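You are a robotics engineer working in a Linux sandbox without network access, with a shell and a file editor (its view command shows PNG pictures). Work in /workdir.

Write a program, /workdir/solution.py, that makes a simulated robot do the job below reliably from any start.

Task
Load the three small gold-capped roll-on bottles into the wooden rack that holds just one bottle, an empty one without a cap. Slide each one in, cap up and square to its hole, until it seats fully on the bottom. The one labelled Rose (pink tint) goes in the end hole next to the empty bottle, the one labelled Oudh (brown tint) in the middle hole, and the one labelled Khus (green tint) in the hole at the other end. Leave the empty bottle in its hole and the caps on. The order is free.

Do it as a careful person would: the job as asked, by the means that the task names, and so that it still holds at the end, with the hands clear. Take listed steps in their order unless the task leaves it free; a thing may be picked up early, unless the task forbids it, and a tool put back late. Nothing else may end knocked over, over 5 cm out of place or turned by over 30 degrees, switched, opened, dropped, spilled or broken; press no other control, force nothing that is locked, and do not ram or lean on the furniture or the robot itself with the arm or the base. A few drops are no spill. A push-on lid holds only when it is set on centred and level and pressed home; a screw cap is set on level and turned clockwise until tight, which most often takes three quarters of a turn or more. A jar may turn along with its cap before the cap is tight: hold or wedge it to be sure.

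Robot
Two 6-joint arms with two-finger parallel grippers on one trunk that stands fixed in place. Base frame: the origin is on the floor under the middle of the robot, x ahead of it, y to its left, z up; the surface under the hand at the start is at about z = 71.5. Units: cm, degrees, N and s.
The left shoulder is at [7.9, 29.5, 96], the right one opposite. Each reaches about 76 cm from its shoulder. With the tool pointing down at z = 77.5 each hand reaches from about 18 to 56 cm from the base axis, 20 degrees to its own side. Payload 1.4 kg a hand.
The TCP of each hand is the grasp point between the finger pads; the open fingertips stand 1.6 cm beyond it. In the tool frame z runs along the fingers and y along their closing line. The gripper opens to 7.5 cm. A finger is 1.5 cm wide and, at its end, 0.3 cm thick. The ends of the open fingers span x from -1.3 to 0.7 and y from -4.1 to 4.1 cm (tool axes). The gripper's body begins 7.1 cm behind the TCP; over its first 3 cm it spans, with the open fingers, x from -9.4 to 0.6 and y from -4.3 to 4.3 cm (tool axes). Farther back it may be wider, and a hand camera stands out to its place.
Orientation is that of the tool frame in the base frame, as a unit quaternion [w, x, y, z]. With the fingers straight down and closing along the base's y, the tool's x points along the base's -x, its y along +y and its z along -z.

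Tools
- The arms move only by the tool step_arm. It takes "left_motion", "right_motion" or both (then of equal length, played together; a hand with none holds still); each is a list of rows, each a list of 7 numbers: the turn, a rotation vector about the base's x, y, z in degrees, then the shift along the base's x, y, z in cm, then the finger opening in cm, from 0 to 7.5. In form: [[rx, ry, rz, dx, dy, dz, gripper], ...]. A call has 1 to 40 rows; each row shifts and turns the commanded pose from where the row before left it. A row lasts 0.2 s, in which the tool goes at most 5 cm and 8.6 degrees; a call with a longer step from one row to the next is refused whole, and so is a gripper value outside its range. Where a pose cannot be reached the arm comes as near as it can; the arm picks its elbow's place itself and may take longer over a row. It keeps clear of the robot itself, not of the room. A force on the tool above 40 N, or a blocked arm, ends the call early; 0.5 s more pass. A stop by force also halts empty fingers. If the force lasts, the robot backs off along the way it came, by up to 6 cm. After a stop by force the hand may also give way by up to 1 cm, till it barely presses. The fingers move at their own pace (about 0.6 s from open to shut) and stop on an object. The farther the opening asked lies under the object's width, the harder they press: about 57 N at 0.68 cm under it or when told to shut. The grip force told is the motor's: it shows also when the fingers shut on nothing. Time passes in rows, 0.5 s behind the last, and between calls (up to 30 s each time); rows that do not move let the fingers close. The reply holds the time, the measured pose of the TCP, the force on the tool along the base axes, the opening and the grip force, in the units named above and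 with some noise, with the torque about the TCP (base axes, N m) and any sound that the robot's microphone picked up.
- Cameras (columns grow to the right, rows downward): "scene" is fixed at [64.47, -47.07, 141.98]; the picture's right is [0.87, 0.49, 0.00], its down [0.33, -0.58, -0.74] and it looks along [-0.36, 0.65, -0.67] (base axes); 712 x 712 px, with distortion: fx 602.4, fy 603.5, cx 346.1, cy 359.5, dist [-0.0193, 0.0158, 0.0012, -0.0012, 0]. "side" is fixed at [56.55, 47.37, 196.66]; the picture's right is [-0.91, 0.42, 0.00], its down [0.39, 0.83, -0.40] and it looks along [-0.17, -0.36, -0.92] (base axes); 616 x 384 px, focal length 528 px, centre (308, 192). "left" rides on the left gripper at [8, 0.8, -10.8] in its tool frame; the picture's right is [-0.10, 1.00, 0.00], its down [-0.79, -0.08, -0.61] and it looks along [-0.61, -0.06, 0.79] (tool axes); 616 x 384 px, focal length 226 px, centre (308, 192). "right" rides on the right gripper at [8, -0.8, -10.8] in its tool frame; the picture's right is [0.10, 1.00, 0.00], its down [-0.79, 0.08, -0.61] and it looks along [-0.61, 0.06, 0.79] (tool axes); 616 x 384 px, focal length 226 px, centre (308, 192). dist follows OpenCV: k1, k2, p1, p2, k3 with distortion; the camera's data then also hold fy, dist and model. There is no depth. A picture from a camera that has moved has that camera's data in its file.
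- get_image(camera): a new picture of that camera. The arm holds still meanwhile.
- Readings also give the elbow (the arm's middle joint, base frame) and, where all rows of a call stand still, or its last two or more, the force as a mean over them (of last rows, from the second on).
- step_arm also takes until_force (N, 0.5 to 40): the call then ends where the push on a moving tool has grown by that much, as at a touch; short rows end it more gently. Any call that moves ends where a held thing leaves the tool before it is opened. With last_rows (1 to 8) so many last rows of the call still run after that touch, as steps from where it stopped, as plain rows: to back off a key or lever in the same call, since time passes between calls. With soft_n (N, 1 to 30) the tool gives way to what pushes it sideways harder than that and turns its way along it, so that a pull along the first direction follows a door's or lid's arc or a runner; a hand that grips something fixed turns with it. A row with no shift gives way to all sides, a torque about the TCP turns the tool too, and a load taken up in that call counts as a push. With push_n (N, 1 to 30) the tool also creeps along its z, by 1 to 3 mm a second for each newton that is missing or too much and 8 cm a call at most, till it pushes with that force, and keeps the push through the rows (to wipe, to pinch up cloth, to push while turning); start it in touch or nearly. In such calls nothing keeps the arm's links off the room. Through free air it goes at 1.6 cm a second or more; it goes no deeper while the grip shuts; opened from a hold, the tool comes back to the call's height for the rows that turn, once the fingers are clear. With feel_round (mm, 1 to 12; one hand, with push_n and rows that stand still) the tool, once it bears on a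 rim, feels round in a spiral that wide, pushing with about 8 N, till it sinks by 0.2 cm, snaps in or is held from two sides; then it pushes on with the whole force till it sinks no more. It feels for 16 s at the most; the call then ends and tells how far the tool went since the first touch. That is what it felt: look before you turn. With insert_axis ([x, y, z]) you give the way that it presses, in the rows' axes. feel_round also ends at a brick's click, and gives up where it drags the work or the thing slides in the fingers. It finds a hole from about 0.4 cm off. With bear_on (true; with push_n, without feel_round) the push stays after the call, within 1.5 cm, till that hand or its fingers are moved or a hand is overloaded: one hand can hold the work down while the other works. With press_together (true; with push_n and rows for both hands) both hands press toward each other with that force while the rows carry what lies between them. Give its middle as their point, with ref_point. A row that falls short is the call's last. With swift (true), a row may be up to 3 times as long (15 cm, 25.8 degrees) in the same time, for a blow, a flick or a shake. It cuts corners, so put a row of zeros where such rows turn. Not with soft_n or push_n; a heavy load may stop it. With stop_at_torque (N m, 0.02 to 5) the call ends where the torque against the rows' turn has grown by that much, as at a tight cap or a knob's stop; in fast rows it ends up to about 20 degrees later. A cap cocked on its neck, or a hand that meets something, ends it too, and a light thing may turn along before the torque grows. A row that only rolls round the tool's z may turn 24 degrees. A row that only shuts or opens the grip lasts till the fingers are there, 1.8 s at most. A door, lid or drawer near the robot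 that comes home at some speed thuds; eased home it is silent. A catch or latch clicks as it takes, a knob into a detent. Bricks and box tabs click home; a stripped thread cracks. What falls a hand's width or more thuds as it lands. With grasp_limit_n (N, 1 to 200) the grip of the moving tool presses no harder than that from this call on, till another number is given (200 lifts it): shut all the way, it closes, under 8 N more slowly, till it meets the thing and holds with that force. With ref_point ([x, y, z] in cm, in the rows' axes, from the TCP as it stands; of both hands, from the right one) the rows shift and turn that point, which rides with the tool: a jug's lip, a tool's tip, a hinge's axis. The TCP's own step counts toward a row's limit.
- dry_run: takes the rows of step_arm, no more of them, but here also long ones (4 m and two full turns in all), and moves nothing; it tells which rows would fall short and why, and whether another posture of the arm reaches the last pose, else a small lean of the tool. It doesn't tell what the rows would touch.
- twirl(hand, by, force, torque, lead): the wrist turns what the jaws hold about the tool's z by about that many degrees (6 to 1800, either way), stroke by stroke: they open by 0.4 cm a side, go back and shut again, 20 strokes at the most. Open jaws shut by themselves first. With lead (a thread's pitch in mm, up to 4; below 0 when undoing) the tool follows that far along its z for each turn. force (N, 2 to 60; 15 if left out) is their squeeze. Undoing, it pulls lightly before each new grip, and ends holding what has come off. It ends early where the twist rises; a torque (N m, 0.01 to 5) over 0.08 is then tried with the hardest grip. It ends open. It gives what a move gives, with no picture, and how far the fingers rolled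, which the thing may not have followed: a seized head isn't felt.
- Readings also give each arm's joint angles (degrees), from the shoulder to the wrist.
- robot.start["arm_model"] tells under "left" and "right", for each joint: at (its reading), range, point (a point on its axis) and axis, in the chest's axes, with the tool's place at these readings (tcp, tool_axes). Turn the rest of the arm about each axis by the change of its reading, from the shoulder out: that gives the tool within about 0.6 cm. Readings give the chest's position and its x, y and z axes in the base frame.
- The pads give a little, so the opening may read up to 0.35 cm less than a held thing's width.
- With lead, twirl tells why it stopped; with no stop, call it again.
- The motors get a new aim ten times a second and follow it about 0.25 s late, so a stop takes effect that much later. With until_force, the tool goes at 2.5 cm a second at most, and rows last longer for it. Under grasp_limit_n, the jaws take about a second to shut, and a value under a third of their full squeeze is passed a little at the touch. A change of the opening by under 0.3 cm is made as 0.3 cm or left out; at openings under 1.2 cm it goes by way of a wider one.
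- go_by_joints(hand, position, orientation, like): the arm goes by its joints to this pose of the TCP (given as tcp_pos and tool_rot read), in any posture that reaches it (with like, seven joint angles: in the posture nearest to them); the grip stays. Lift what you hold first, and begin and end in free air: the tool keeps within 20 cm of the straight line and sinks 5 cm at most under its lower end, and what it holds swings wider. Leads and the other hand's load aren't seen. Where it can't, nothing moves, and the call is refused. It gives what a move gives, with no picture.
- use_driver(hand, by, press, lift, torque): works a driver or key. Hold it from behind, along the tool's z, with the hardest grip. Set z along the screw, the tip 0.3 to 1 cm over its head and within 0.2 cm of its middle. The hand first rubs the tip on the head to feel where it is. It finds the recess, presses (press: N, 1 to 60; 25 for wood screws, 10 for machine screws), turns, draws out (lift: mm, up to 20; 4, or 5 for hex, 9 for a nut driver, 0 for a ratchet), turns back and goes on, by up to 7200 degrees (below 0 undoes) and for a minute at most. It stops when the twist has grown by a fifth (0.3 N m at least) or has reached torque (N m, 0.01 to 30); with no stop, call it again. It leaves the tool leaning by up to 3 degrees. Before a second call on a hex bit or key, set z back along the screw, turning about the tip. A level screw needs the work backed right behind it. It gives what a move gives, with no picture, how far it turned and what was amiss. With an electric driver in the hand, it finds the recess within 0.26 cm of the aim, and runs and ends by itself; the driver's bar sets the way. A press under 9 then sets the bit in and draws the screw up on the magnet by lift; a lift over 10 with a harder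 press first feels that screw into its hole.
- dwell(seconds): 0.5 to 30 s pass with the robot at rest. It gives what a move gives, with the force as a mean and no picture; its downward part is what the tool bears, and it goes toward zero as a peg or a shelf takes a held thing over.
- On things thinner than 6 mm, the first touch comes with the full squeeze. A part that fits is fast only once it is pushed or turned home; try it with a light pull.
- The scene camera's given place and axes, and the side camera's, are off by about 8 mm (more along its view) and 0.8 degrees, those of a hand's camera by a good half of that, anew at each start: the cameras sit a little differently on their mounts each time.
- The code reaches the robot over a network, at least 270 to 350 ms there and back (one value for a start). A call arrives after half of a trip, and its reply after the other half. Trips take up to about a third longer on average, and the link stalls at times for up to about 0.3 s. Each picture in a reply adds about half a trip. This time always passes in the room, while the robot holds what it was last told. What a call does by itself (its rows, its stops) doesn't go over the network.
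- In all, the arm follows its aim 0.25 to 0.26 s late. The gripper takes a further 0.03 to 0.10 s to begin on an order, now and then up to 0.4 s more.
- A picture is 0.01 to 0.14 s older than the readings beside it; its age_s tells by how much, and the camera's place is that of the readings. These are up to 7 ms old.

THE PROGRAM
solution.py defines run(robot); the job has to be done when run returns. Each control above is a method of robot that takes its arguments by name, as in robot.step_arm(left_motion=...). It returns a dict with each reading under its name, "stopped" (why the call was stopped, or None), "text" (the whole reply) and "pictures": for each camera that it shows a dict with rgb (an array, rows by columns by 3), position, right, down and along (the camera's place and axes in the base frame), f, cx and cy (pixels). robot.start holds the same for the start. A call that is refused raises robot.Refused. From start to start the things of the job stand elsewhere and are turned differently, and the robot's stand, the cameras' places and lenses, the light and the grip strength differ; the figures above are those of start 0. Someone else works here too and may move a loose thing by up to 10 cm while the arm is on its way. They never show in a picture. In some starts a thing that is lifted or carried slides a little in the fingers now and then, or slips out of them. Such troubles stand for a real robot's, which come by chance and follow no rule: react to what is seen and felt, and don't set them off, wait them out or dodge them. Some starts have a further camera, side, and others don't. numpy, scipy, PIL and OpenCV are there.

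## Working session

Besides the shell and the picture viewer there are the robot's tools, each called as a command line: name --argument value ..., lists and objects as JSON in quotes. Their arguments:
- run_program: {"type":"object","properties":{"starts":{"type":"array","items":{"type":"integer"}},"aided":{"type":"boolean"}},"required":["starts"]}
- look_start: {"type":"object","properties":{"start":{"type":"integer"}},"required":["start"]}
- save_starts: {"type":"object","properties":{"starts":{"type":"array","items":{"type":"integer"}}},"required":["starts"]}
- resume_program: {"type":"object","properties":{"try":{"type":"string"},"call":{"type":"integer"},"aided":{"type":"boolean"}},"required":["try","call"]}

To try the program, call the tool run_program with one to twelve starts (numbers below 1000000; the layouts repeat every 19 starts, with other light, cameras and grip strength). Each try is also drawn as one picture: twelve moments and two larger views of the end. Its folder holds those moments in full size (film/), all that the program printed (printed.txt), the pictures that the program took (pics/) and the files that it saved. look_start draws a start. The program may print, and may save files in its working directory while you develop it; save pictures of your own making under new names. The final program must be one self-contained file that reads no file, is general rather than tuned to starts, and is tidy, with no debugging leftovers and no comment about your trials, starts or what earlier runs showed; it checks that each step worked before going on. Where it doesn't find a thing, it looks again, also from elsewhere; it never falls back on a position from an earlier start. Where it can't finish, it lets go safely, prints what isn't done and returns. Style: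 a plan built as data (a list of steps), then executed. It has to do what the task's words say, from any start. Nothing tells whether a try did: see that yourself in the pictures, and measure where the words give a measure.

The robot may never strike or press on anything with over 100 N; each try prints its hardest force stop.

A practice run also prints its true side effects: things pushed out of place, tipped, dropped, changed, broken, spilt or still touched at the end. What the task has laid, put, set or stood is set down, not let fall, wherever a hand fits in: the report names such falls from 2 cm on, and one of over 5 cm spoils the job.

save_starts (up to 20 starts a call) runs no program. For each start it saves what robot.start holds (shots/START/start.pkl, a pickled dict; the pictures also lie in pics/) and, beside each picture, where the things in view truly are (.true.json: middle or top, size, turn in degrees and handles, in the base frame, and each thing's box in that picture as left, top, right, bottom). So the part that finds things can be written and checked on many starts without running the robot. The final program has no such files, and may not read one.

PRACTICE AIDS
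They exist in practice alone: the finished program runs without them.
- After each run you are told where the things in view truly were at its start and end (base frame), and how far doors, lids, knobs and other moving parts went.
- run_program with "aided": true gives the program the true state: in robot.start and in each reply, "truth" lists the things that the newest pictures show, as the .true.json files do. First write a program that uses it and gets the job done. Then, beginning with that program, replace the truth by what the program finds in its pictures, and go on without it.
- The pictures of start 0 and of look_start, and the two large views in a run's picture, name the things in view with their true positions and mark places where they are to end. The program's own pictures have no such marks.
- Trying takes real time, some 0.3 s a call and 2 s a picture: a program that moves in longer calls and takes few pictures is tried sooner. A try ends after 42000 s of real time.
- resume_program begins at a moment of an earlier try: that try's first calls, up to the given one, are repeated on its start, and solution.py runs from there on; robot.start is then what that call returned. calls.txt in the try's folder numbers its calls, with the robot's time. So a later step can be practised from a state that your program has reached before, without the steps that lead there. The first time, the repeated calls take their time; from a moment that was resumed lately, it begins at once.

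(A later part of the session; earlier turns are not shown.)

View /workdir/dev/sheet0.png

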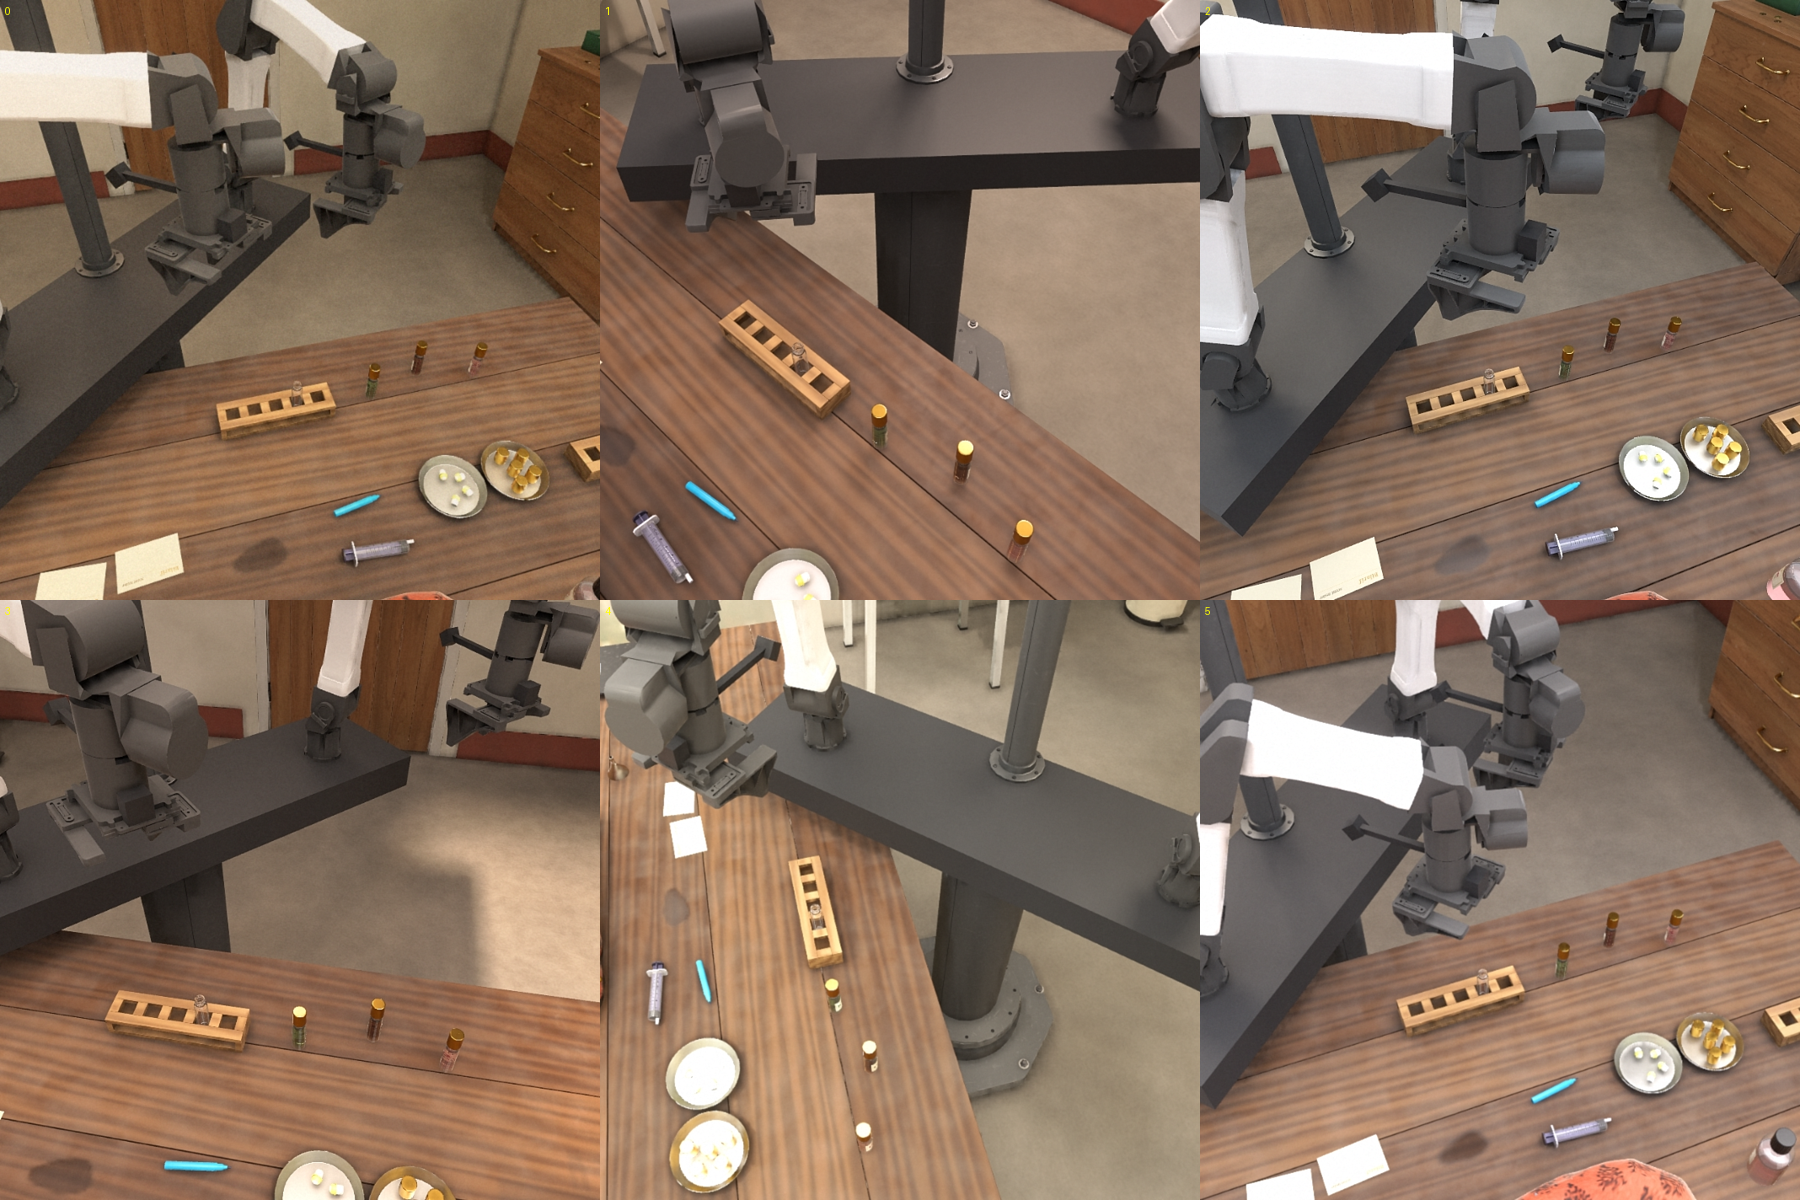

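View /workdir/dev/sheet1.png

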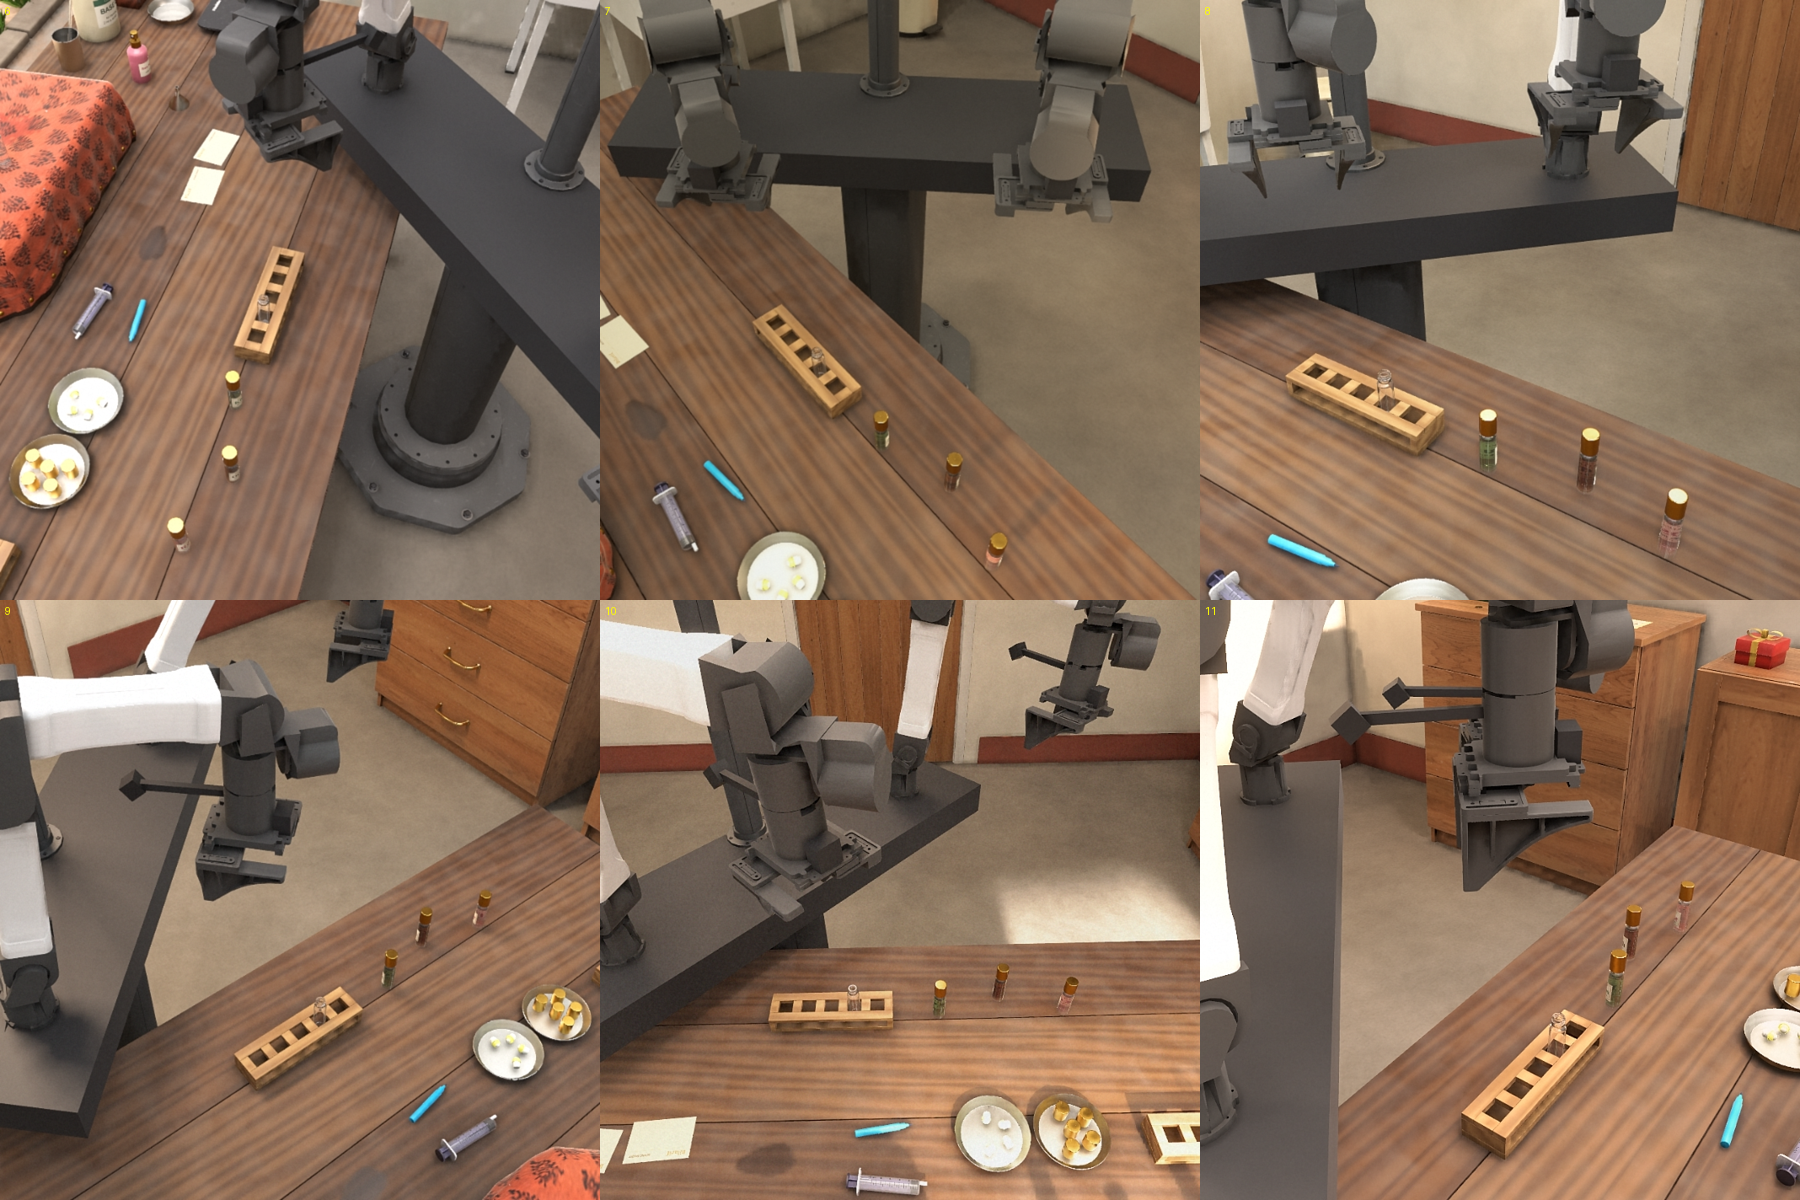

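View /workdir/dev/sheet2.png

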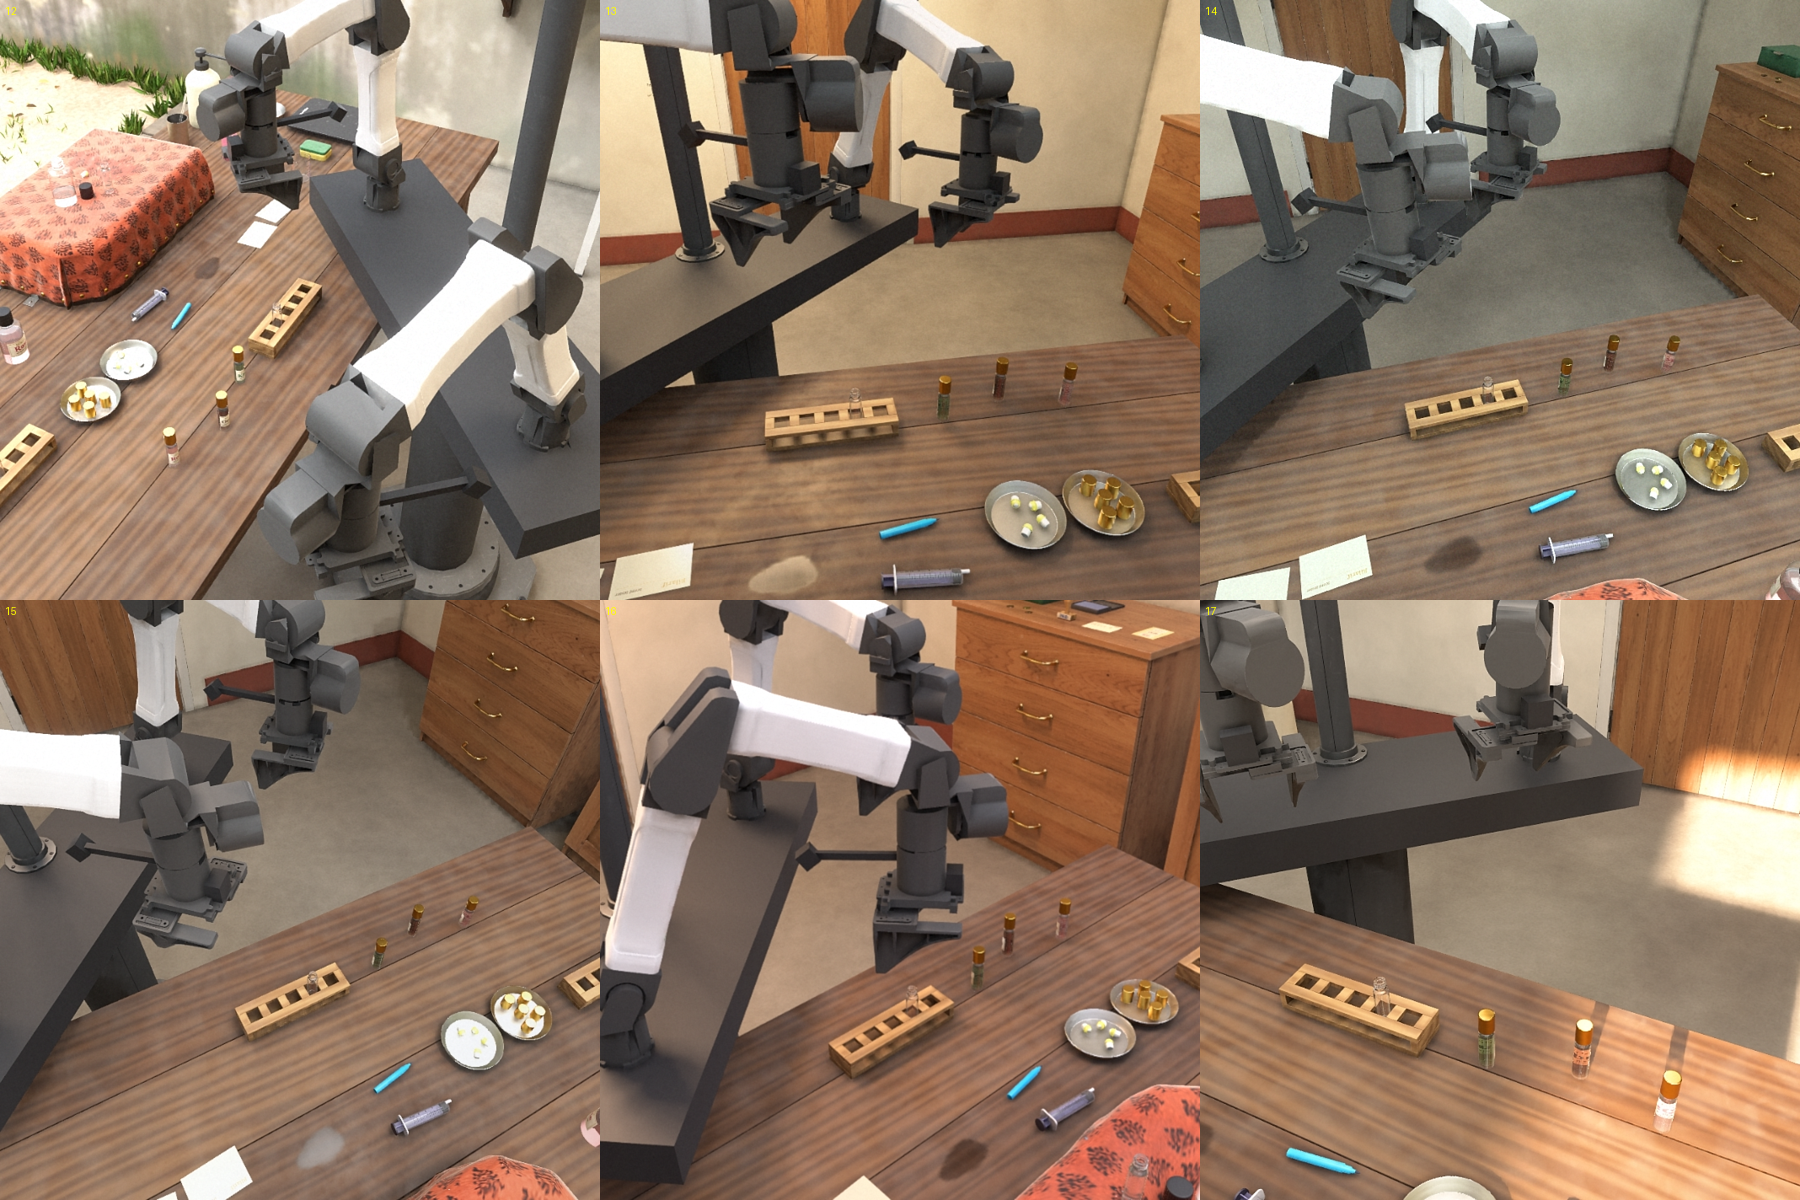

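```bash
cd /workdir; python3 -c "
from PIL import Image, ImageDraw
import json
W=Image.new('RGB',(1600,1000))
im=Image.open('shots/8/pics/000_scene.png').convert('RGB').crop((90,400,390,570)).resize((1200,680),Image.BICUBIC)
W.paste(im,(0,0))
im=Image.open('shots/11/pics/000_scene.png').convert('RGB').crop((460,320,600,500)).resize((400,514),Image.BICUBIC)
W.paste(im,(1200,0))
im=Image.open('shots/12/pics/000_scene.png').convert('RGB').crop((170,400,310,570)).resize((400,486),Image.BICUBIC)
W.paste(im,(1200,514))
im=Image.open('shots/8/pics/000_scene.png').convert('RGB').crop((320,480,620,670)).resize((505,320),Image.BICUBIC)
W.paste(im,(0,680))
im=Image.open('shots/17/pics/000_scene.png').convert('RGB').crop((320,470,620,660)).resize((505,320),Image.BICUBIC)
W.paste(im,(520,680))
W.save('dev/z.png')
W=Image.new('RGB',(1848,1152))
for i,s in enumerate([1,7,12]):
    for j,c in enumerate(['left','right','side']):
        W.paste(Image.open(f'shots/{s}/pics/000_{c}.png').convert('RGB'),(j*616,i*384))
W.save('dev/z2.png')
"
```

```text
(no output)
```

View /workdir/dev/z.png

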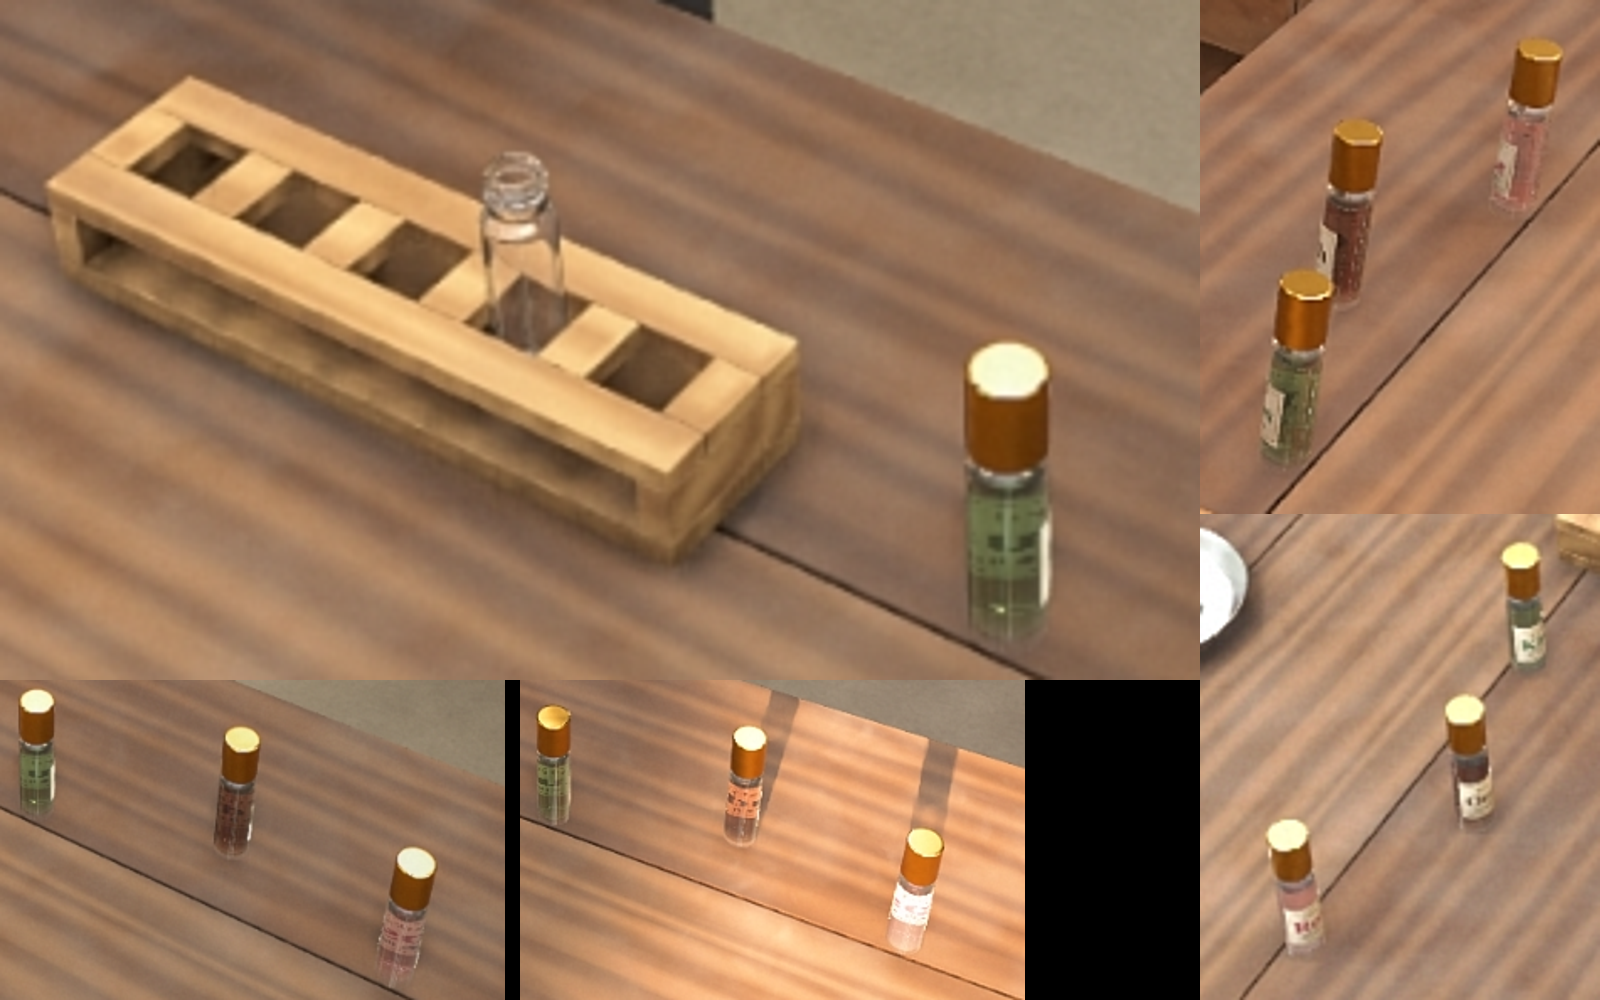

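View /workdir/dev/z2.png

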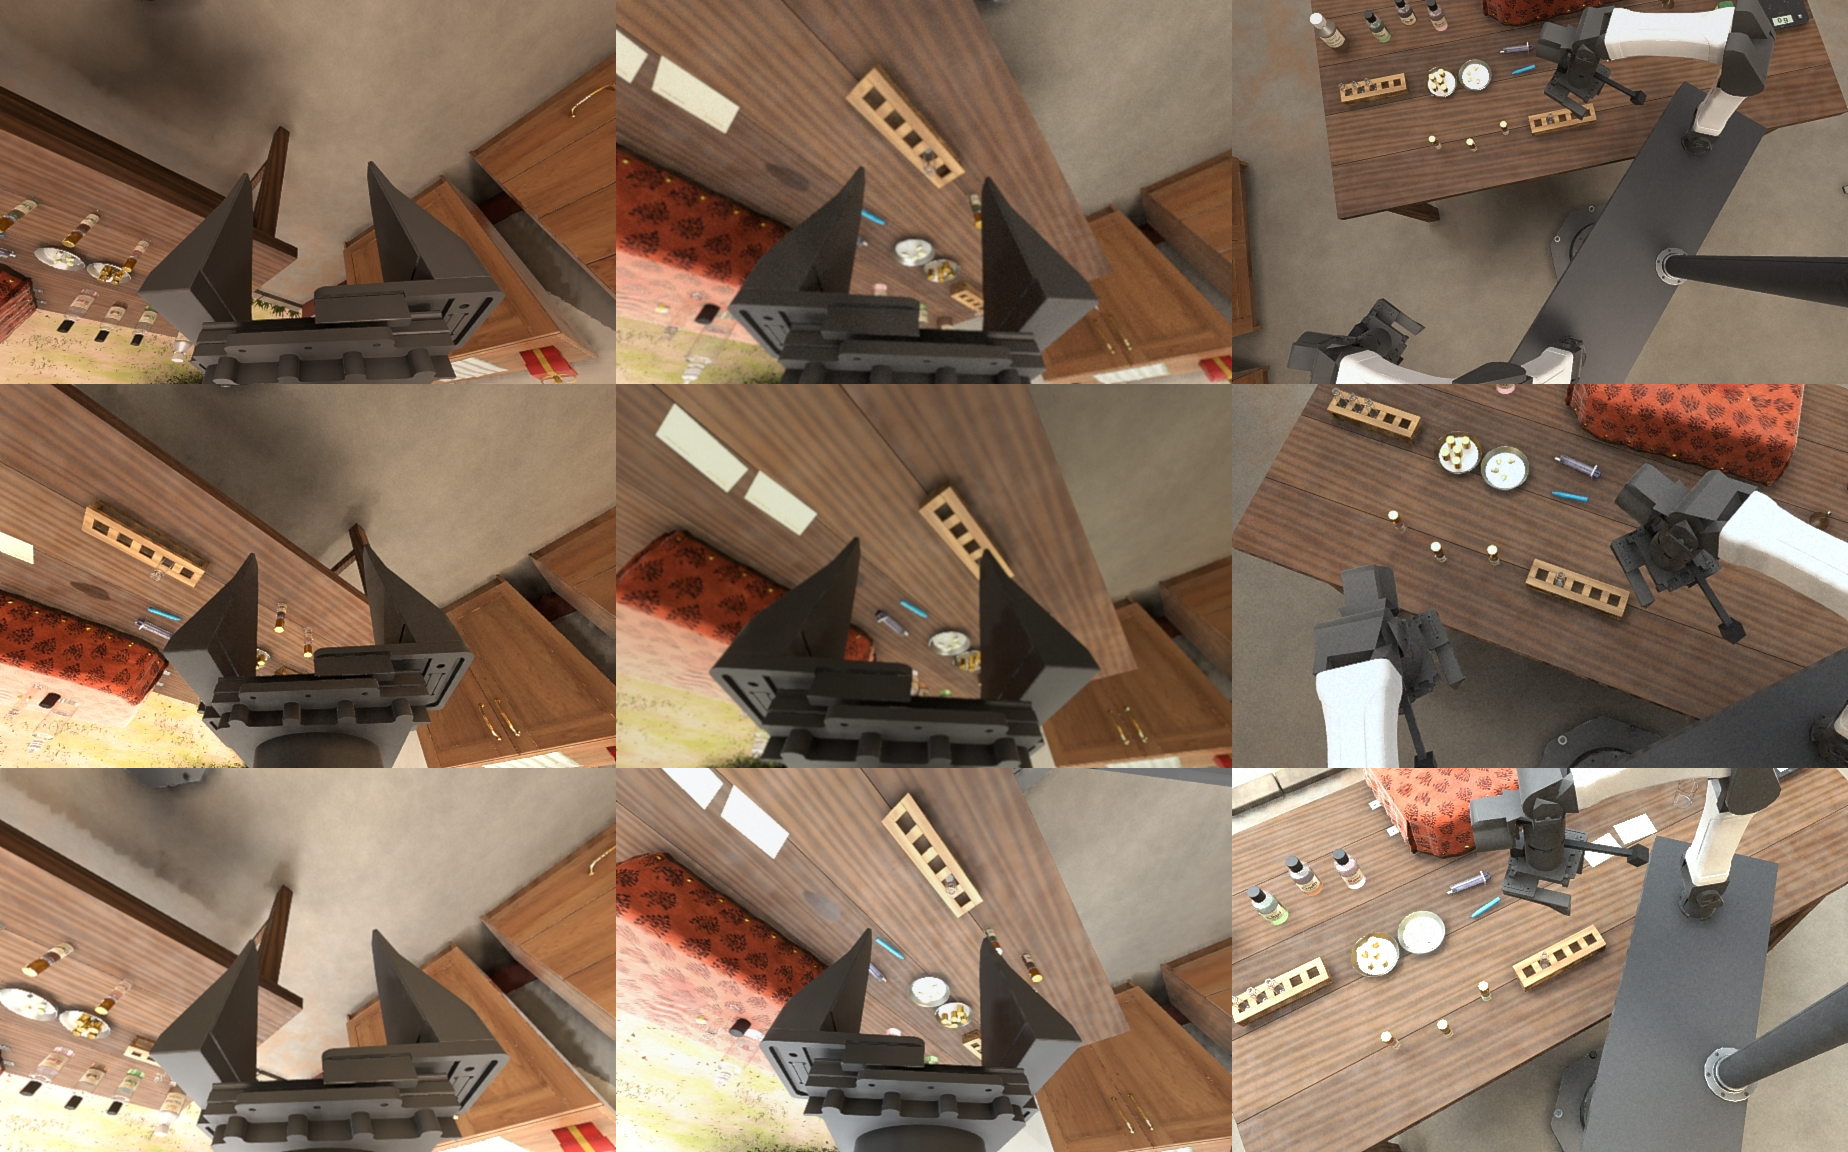

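```bash
cd /workdir; cat > dev/common.py <<'E'
import numpy as np, pickle, cv2
from scipy.spatial.transform import Rotation as Rot

def quat_R(q): return Rot.from_quat([q[1],q[2],q[3],q[0]]).as_matrix()
def tool_R(az, tilt):
    d=np.array([[-1,0,0],[0,1,0],[0,0,-1.]])
    return Rot.from_euler('z',az,degrees=True).as_matrix()@Rot.from_euler('y',-tilt,degrees=True).as_matrix()@d
J1={'left':np.array([6,30.]),'right':np.array([6,-30.])}
def az_of(hand,p):
    d=np.asarray(p)[:2]-J1[hand]; return np.degrees(np.arctan2(d[1],d[0]))
class Rec:
    def __init__(s,robot):
        s.r=robot; s.log=[('start',{},robot.start)]; s.last=robot.start
        s.cmd={h:(np.array(robot.start[h+'_tcp_pos'],float),quat_R(robot.start[h+'_tool_rot'])) for h in('left','right')}
        s.grip={h:7.5 for h in s.cmd}
    def call(s,name,**k):
        r=getattr(s.r,name)(**k); s.log.append((name,k,r))
        if 'left_tcp_pos' in r: s.last=r
        return r
    def pose(s,h): return np.array(s.last[h+'_tcp_pos']),quat_R(s.last[h+'_tool_rot'])
    def move(s,h,p,R,grip=None,v=3.,w=6.,hold=0,**k):
        p0,R0=s.cmd[h]; dp=np.asarray(p)-p0; rv=Rot.from_matrix(R@R0.T).as_rotvec(degrees=True)
        n=int(max(1,np.ceil(np.linalg.norm(dp)/v),np.ceil(np.linalg.norm(rv)/w)))
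        if grip is not None: s.grip[h]=grip
        rows=[[*map(float,rv/n),*map(float,dp/n),s.grip[h]]]*n+[[0,0,0,0,0,0,s.grip[h]]]*hold
        r=s.call('step_arm',**{h+'_motion':rows},**k); s.cmd[h]=(np.asarray(p,float),R)
        q,Q=s.pose(h)
        print(h,'cmd',np.round(p,2),'err',np.round(q-p,2),'rot',np.round(Rot.from_matrix(Q@R.T).as_rotvec(degrees=True),2),'F',r[h+'_contact_force'],'q',r[h+'_joint angles'],r['stopped'],list(r.get('pictures',{})))
        return r
    def save(s,name='log.pkl'): pickle.dump(s.log,open(name,'wb'))
E
cat > dev/p1.py <<'E'
def run(robot):
    R=Rec(robot)
    try:
        tr=robot.start['truth']; print(type(tr), str(tr)[:300])
        things=tr if isinstance(tr,list) else tr['things']
        rack=[np.array(t['centre']) for t in things if t['name']=='sales rack'][0]
        r=R.move('right',[22,-35,100],tool_R(0,0)); print(r['text'])
        h='left'
        for (dx,dy,z,tilt,daz) in [(0,0,90,30,0),(0,0,84,30,0),(5,5,84,30,0),(-5,-5,84,30,0),(0,0,84,45,0),(5,5,84,55,0),(0,0,90,55,0),(0,0,84,15,0),(-3,3,86,0,0),(0,0,86,30,20),(0,0,86,30,-20),(6,-6,88,45,0),(-6,6,88,20,0),(0,0,84,30,0)]:
            p=np.array([rack[0]+dx,rack[1]+dy,z])
            R.move(h,p,tool_R(az_of(h,p)+daz,tilt))
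            r=R.call('get_image',camera=h)
        print(r['text'])
        p,Q=R.cmd[h]
        for d in [(0.2,0,0)]*6+[(-0.2,0,0)]*6+[(0,0.2,0)]*6+[(0,-0.2,0)]*6+[(0,0,0.2)]*6+[(0,0,-0.2)]*6:
            p=p+d; R.move(h,p,Q)
        R.call('get_image',camera=h)
        R.call('get_image',camera='scene')
    finally:
        R.save()
E
cat dev/common.py dev/p1.py > solution.py
```

```text
(no output)
```

run_program --starts '[0]' --aided true

```text
start 0: the program ran to its end; ended at 76 s after 67 calls; force stops 0; side effects: none; picture: runs/002_start0/film.png
truly, at the start (base frame, cm): labelled roll-on bottle middle [62.2, 22.6, 74.8], turned -135.0 degrees; first sales rack hole top [41.2, 1.6, 72.3], turned -135.0 degrees; labelled roll-on bottle middle [53.0, 17.7, 74.8], turned -135.0 degrees; third sales rack hole top [36.1, -3.5, 72.3], turned -135.0 degrees; labelled roll-on bottle middle [48.1, 8.5, 74.8], turned -135.0 degrees; fifth sales rack hole top [31.0, -8.6, 72.3], turned -135.0 degrees; roll-on bottle middle [38.6, -1.0, 75.6], turned -135.0 degrees; gold cap middle [48.1, 8.5, 78.1], turned -135.0 degrees; gold cap middle [53.0, 17.7, 78.1], turned -135.0 degrees; sales rack middle [36.1, -3.5, 73.0], turned -135.0 degrees; gold cap middle [62.2, 22.6, 78.1], turned -135.0 degrees; tester card middle [33.9, -32.5, 71.5], turned -131.0 degrees; felt pen middle [54.8, -10.8, 71.9], turned -37.0 degrees; tester card middle [27.6, -40.3, 71.5], turned -140.0 degrees; roller plug middle [64.0, -0.4, 72.5], turned 62.0 degrees
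truly, at the end (base frame, cm): labelled roll-on bottle middle [62.2, 22.6, 74.8], turned -135.0 degrees; first sales rack hole top [41.2, 1.6, 72.3], turned -135.0 degrees; labelled roll-on bottle middle [53.0, 17.7, 74.8], turned -135.0 degrees; third sales rack hole top [36.1, -3.5, 72.3], turned -135.0 degrees; labelled roll-on bottle middle [48.1, 8.5, 74.8], turned -135.0 degrees; fifth sales rack hole top [31.0, -8.6, 72.3], turned -135.0 degrees; roll-on bottle middle [38.6, -1.0, 75.6], turned -135.0 degrees; sales rack middle [36.1, -3.5, 73.0], turned -135.0 degrees; gold cap middle [48.1, 8.5, 78.1], turned -135.0 degrees; felt pen middle [54.8, -10.8, 71.9], turned -37.0 degrees; gold cap middle [53.0, 17.7, 78.1], turned -135.0 degrees; syringe plunger middle [59.2, -16.2, 72.4], slid to -0.0 (shut 0.0, open 5.8); syringe middle [60.6, -15.1, 72.4], turned -141.0 degrees; tester card middle [27.6, -40.3, 71.5], turned -140.0 degrees; small glass beaker middle [18.4, -50.9, 74.4], turned -135.0 degrees; roller plug middle [64.0, -0.4, 72.5], turned 62.0 degrees
truly, parts that move: syringe plunger slides from 0 (shut) to 58 (open) mm: -0 at the start, -0 to -0 on the way, -0 at the end; atomiser button slides from 0 (shut) to 6 (open) mm: -0 at the start, -0 to -0 on the way, -0 at the end
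 89.7, -0.7] None []
left cmd [36.1 -2.7 84. ] err [-0.33  0.17 -0.58] rot [ 0.71  0.48 -0.22] F [-0.6, 1.4, -0.1] q [47.5, 28.2, 0.0, 105.9, 16.8, 89.7, -0.7] None []
left cmd [36.1 -2.9 84. ] err [-0.19  0.26 -0.42] rot [ 0.49  0.34 -0.12] F [-0.4, 1.6, -1.8] q [47.5, 28.1, 0.0, 105.6, 16.8, 89.7, -0.7] None []
left cmd [36.1 -3.1 84. ] err [0.04 0.03 0.  ] rot [-0.1  -0.19 -0.22] F [-2.8, 3.0, -0.9] q [47.6, 28.2, 0.0, 104.8, 16.9, 89.7, -0.6] None []
left cmd [36.1 -3.3 84. ] err [0.1  0.16 0.04] rot [-0.28 -0.23 -0.13] F [-2.2, 3.6, -0.2] q [47.6, 28.2, 0.0, 104.6, 16.9, 89.7, -0.6] None []
left cmd [36.1 -3.5 84. ] err [0.2  0.09 0.24] rot [-0.32 -0.33 -0.12] F [-1.5, 2.8, -0.3] q [47.7, 28.3, 0.0, 104.1, 17.1, 89.7, -0.4] None []
left cmd [36.1 -3.5 84.2] err [0.16 0.13 0.05] rot [-0.28 -0.23 -0.13] F [-4.3, 5.4, -1.4] q [47.7, 28.3, 0.0, 103.9, 17.4, 89.7, -0.4] None []
left cmd [36.1 -3.5 84.4] err [ 0.15  0.14 -0.05] rot [-0.13 -0.18 -0.12] F [-1.5, 2.3, -0.3] q [47.7, 28.3, 0.0, 103.6, 17.9, 89.7, -0.4] None []
left cmd [36.1 -3.5 84.6] err [ 0.1   0.18 -0.22] rot [-0.03  0.05 -0.1 ] F [-1.2, 3.0, -1.4] q [47.8, 28.3, 0.0, 103.4, 18.3, 89.7, -0.4] None []
left cmd [36.1 -3.5 84.8] err [ 0.14  0.13 -0.29] rot [ 0.12  0.11 -0.08] F [-1.2, 2.3, -1.5] q [47.8, 28.3, 0.0, 103.1, 18.6, 89.8, -0.4] None []
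left cmd [36.1 -3.5 85. ] err [ 0.15  0.1  -0.36] rot [ 0.14  0.1  -0.18] F [-1.3, 2.6, -0.7] q [47.8, 28.3, 0.0, 102.8, 19.1, 89.8, -0.4] None []
left cmd [36.1 -3.5 85.2] err [-0.03  0.18 -0.61] rot [ 0.29  0.43 -0.17] F [0.4, 0.8, -1.1] q [47.9, 28.3, 0.0, 102.8, 19.5, 89.8, -0.3] None []
left cmd [36.1 -3.5 85. ] err [-0.04  0.17 -0.41] rot [ 0.29  0.43 -0.17] F [0.0, 0.7, -0.8] q [47.9, 28.3, 0.0, 102.8, 19.4, 89.8, -0.3] None []
left cmd [36.1 -3.5 84.8] err [-0.03  0.16 -0.22] rot [ 0.29  0.43 -0.17] F [0.8, -0.4, -0.4] q [47.9, 28.3, 0.0, 102.8, 19.4, 89.8, -0.3] None []
left cmd [36.1 -3.5 84.6] err [ 0.04  0.1  -0.02] rot [ 0.19  0.2  -0.2 ] F [2.4, -3.3, -0.3] q [47.9, 28.3, 0.0, 102.9, 19.1, 89.8, -0.3] None []
left cmd [36.1 -3.5 84.4] err [ 0.14 -0.01  0.22] rot [-0.1   0.09 -0.23] F [1.2, 0.0, 1.2] q [47.9, 28.3, 0.0, 102.9, 18.7, 89.8, -0.3] None []
left cmd [36.1 -3.5 84.2] err [ 0.12 -0.02  0.3 ] rot [-0.19 -0.03 -0.16] F [0.4, 1.4, 0.8] q [47.9, 28.3, 0.0, 103.2, 18.2, 89.8, -0.2] None []
left cmd [36.1 -3.5 84. ] err [ 0.12 -0.06  0.43] rot [-0.42 -0.29 -0.15] F [0.8, 0.1, 1.6] q [48.0, 28.3, 0.0, 103.5, 17.7, 89.8, -0.2] None []
```

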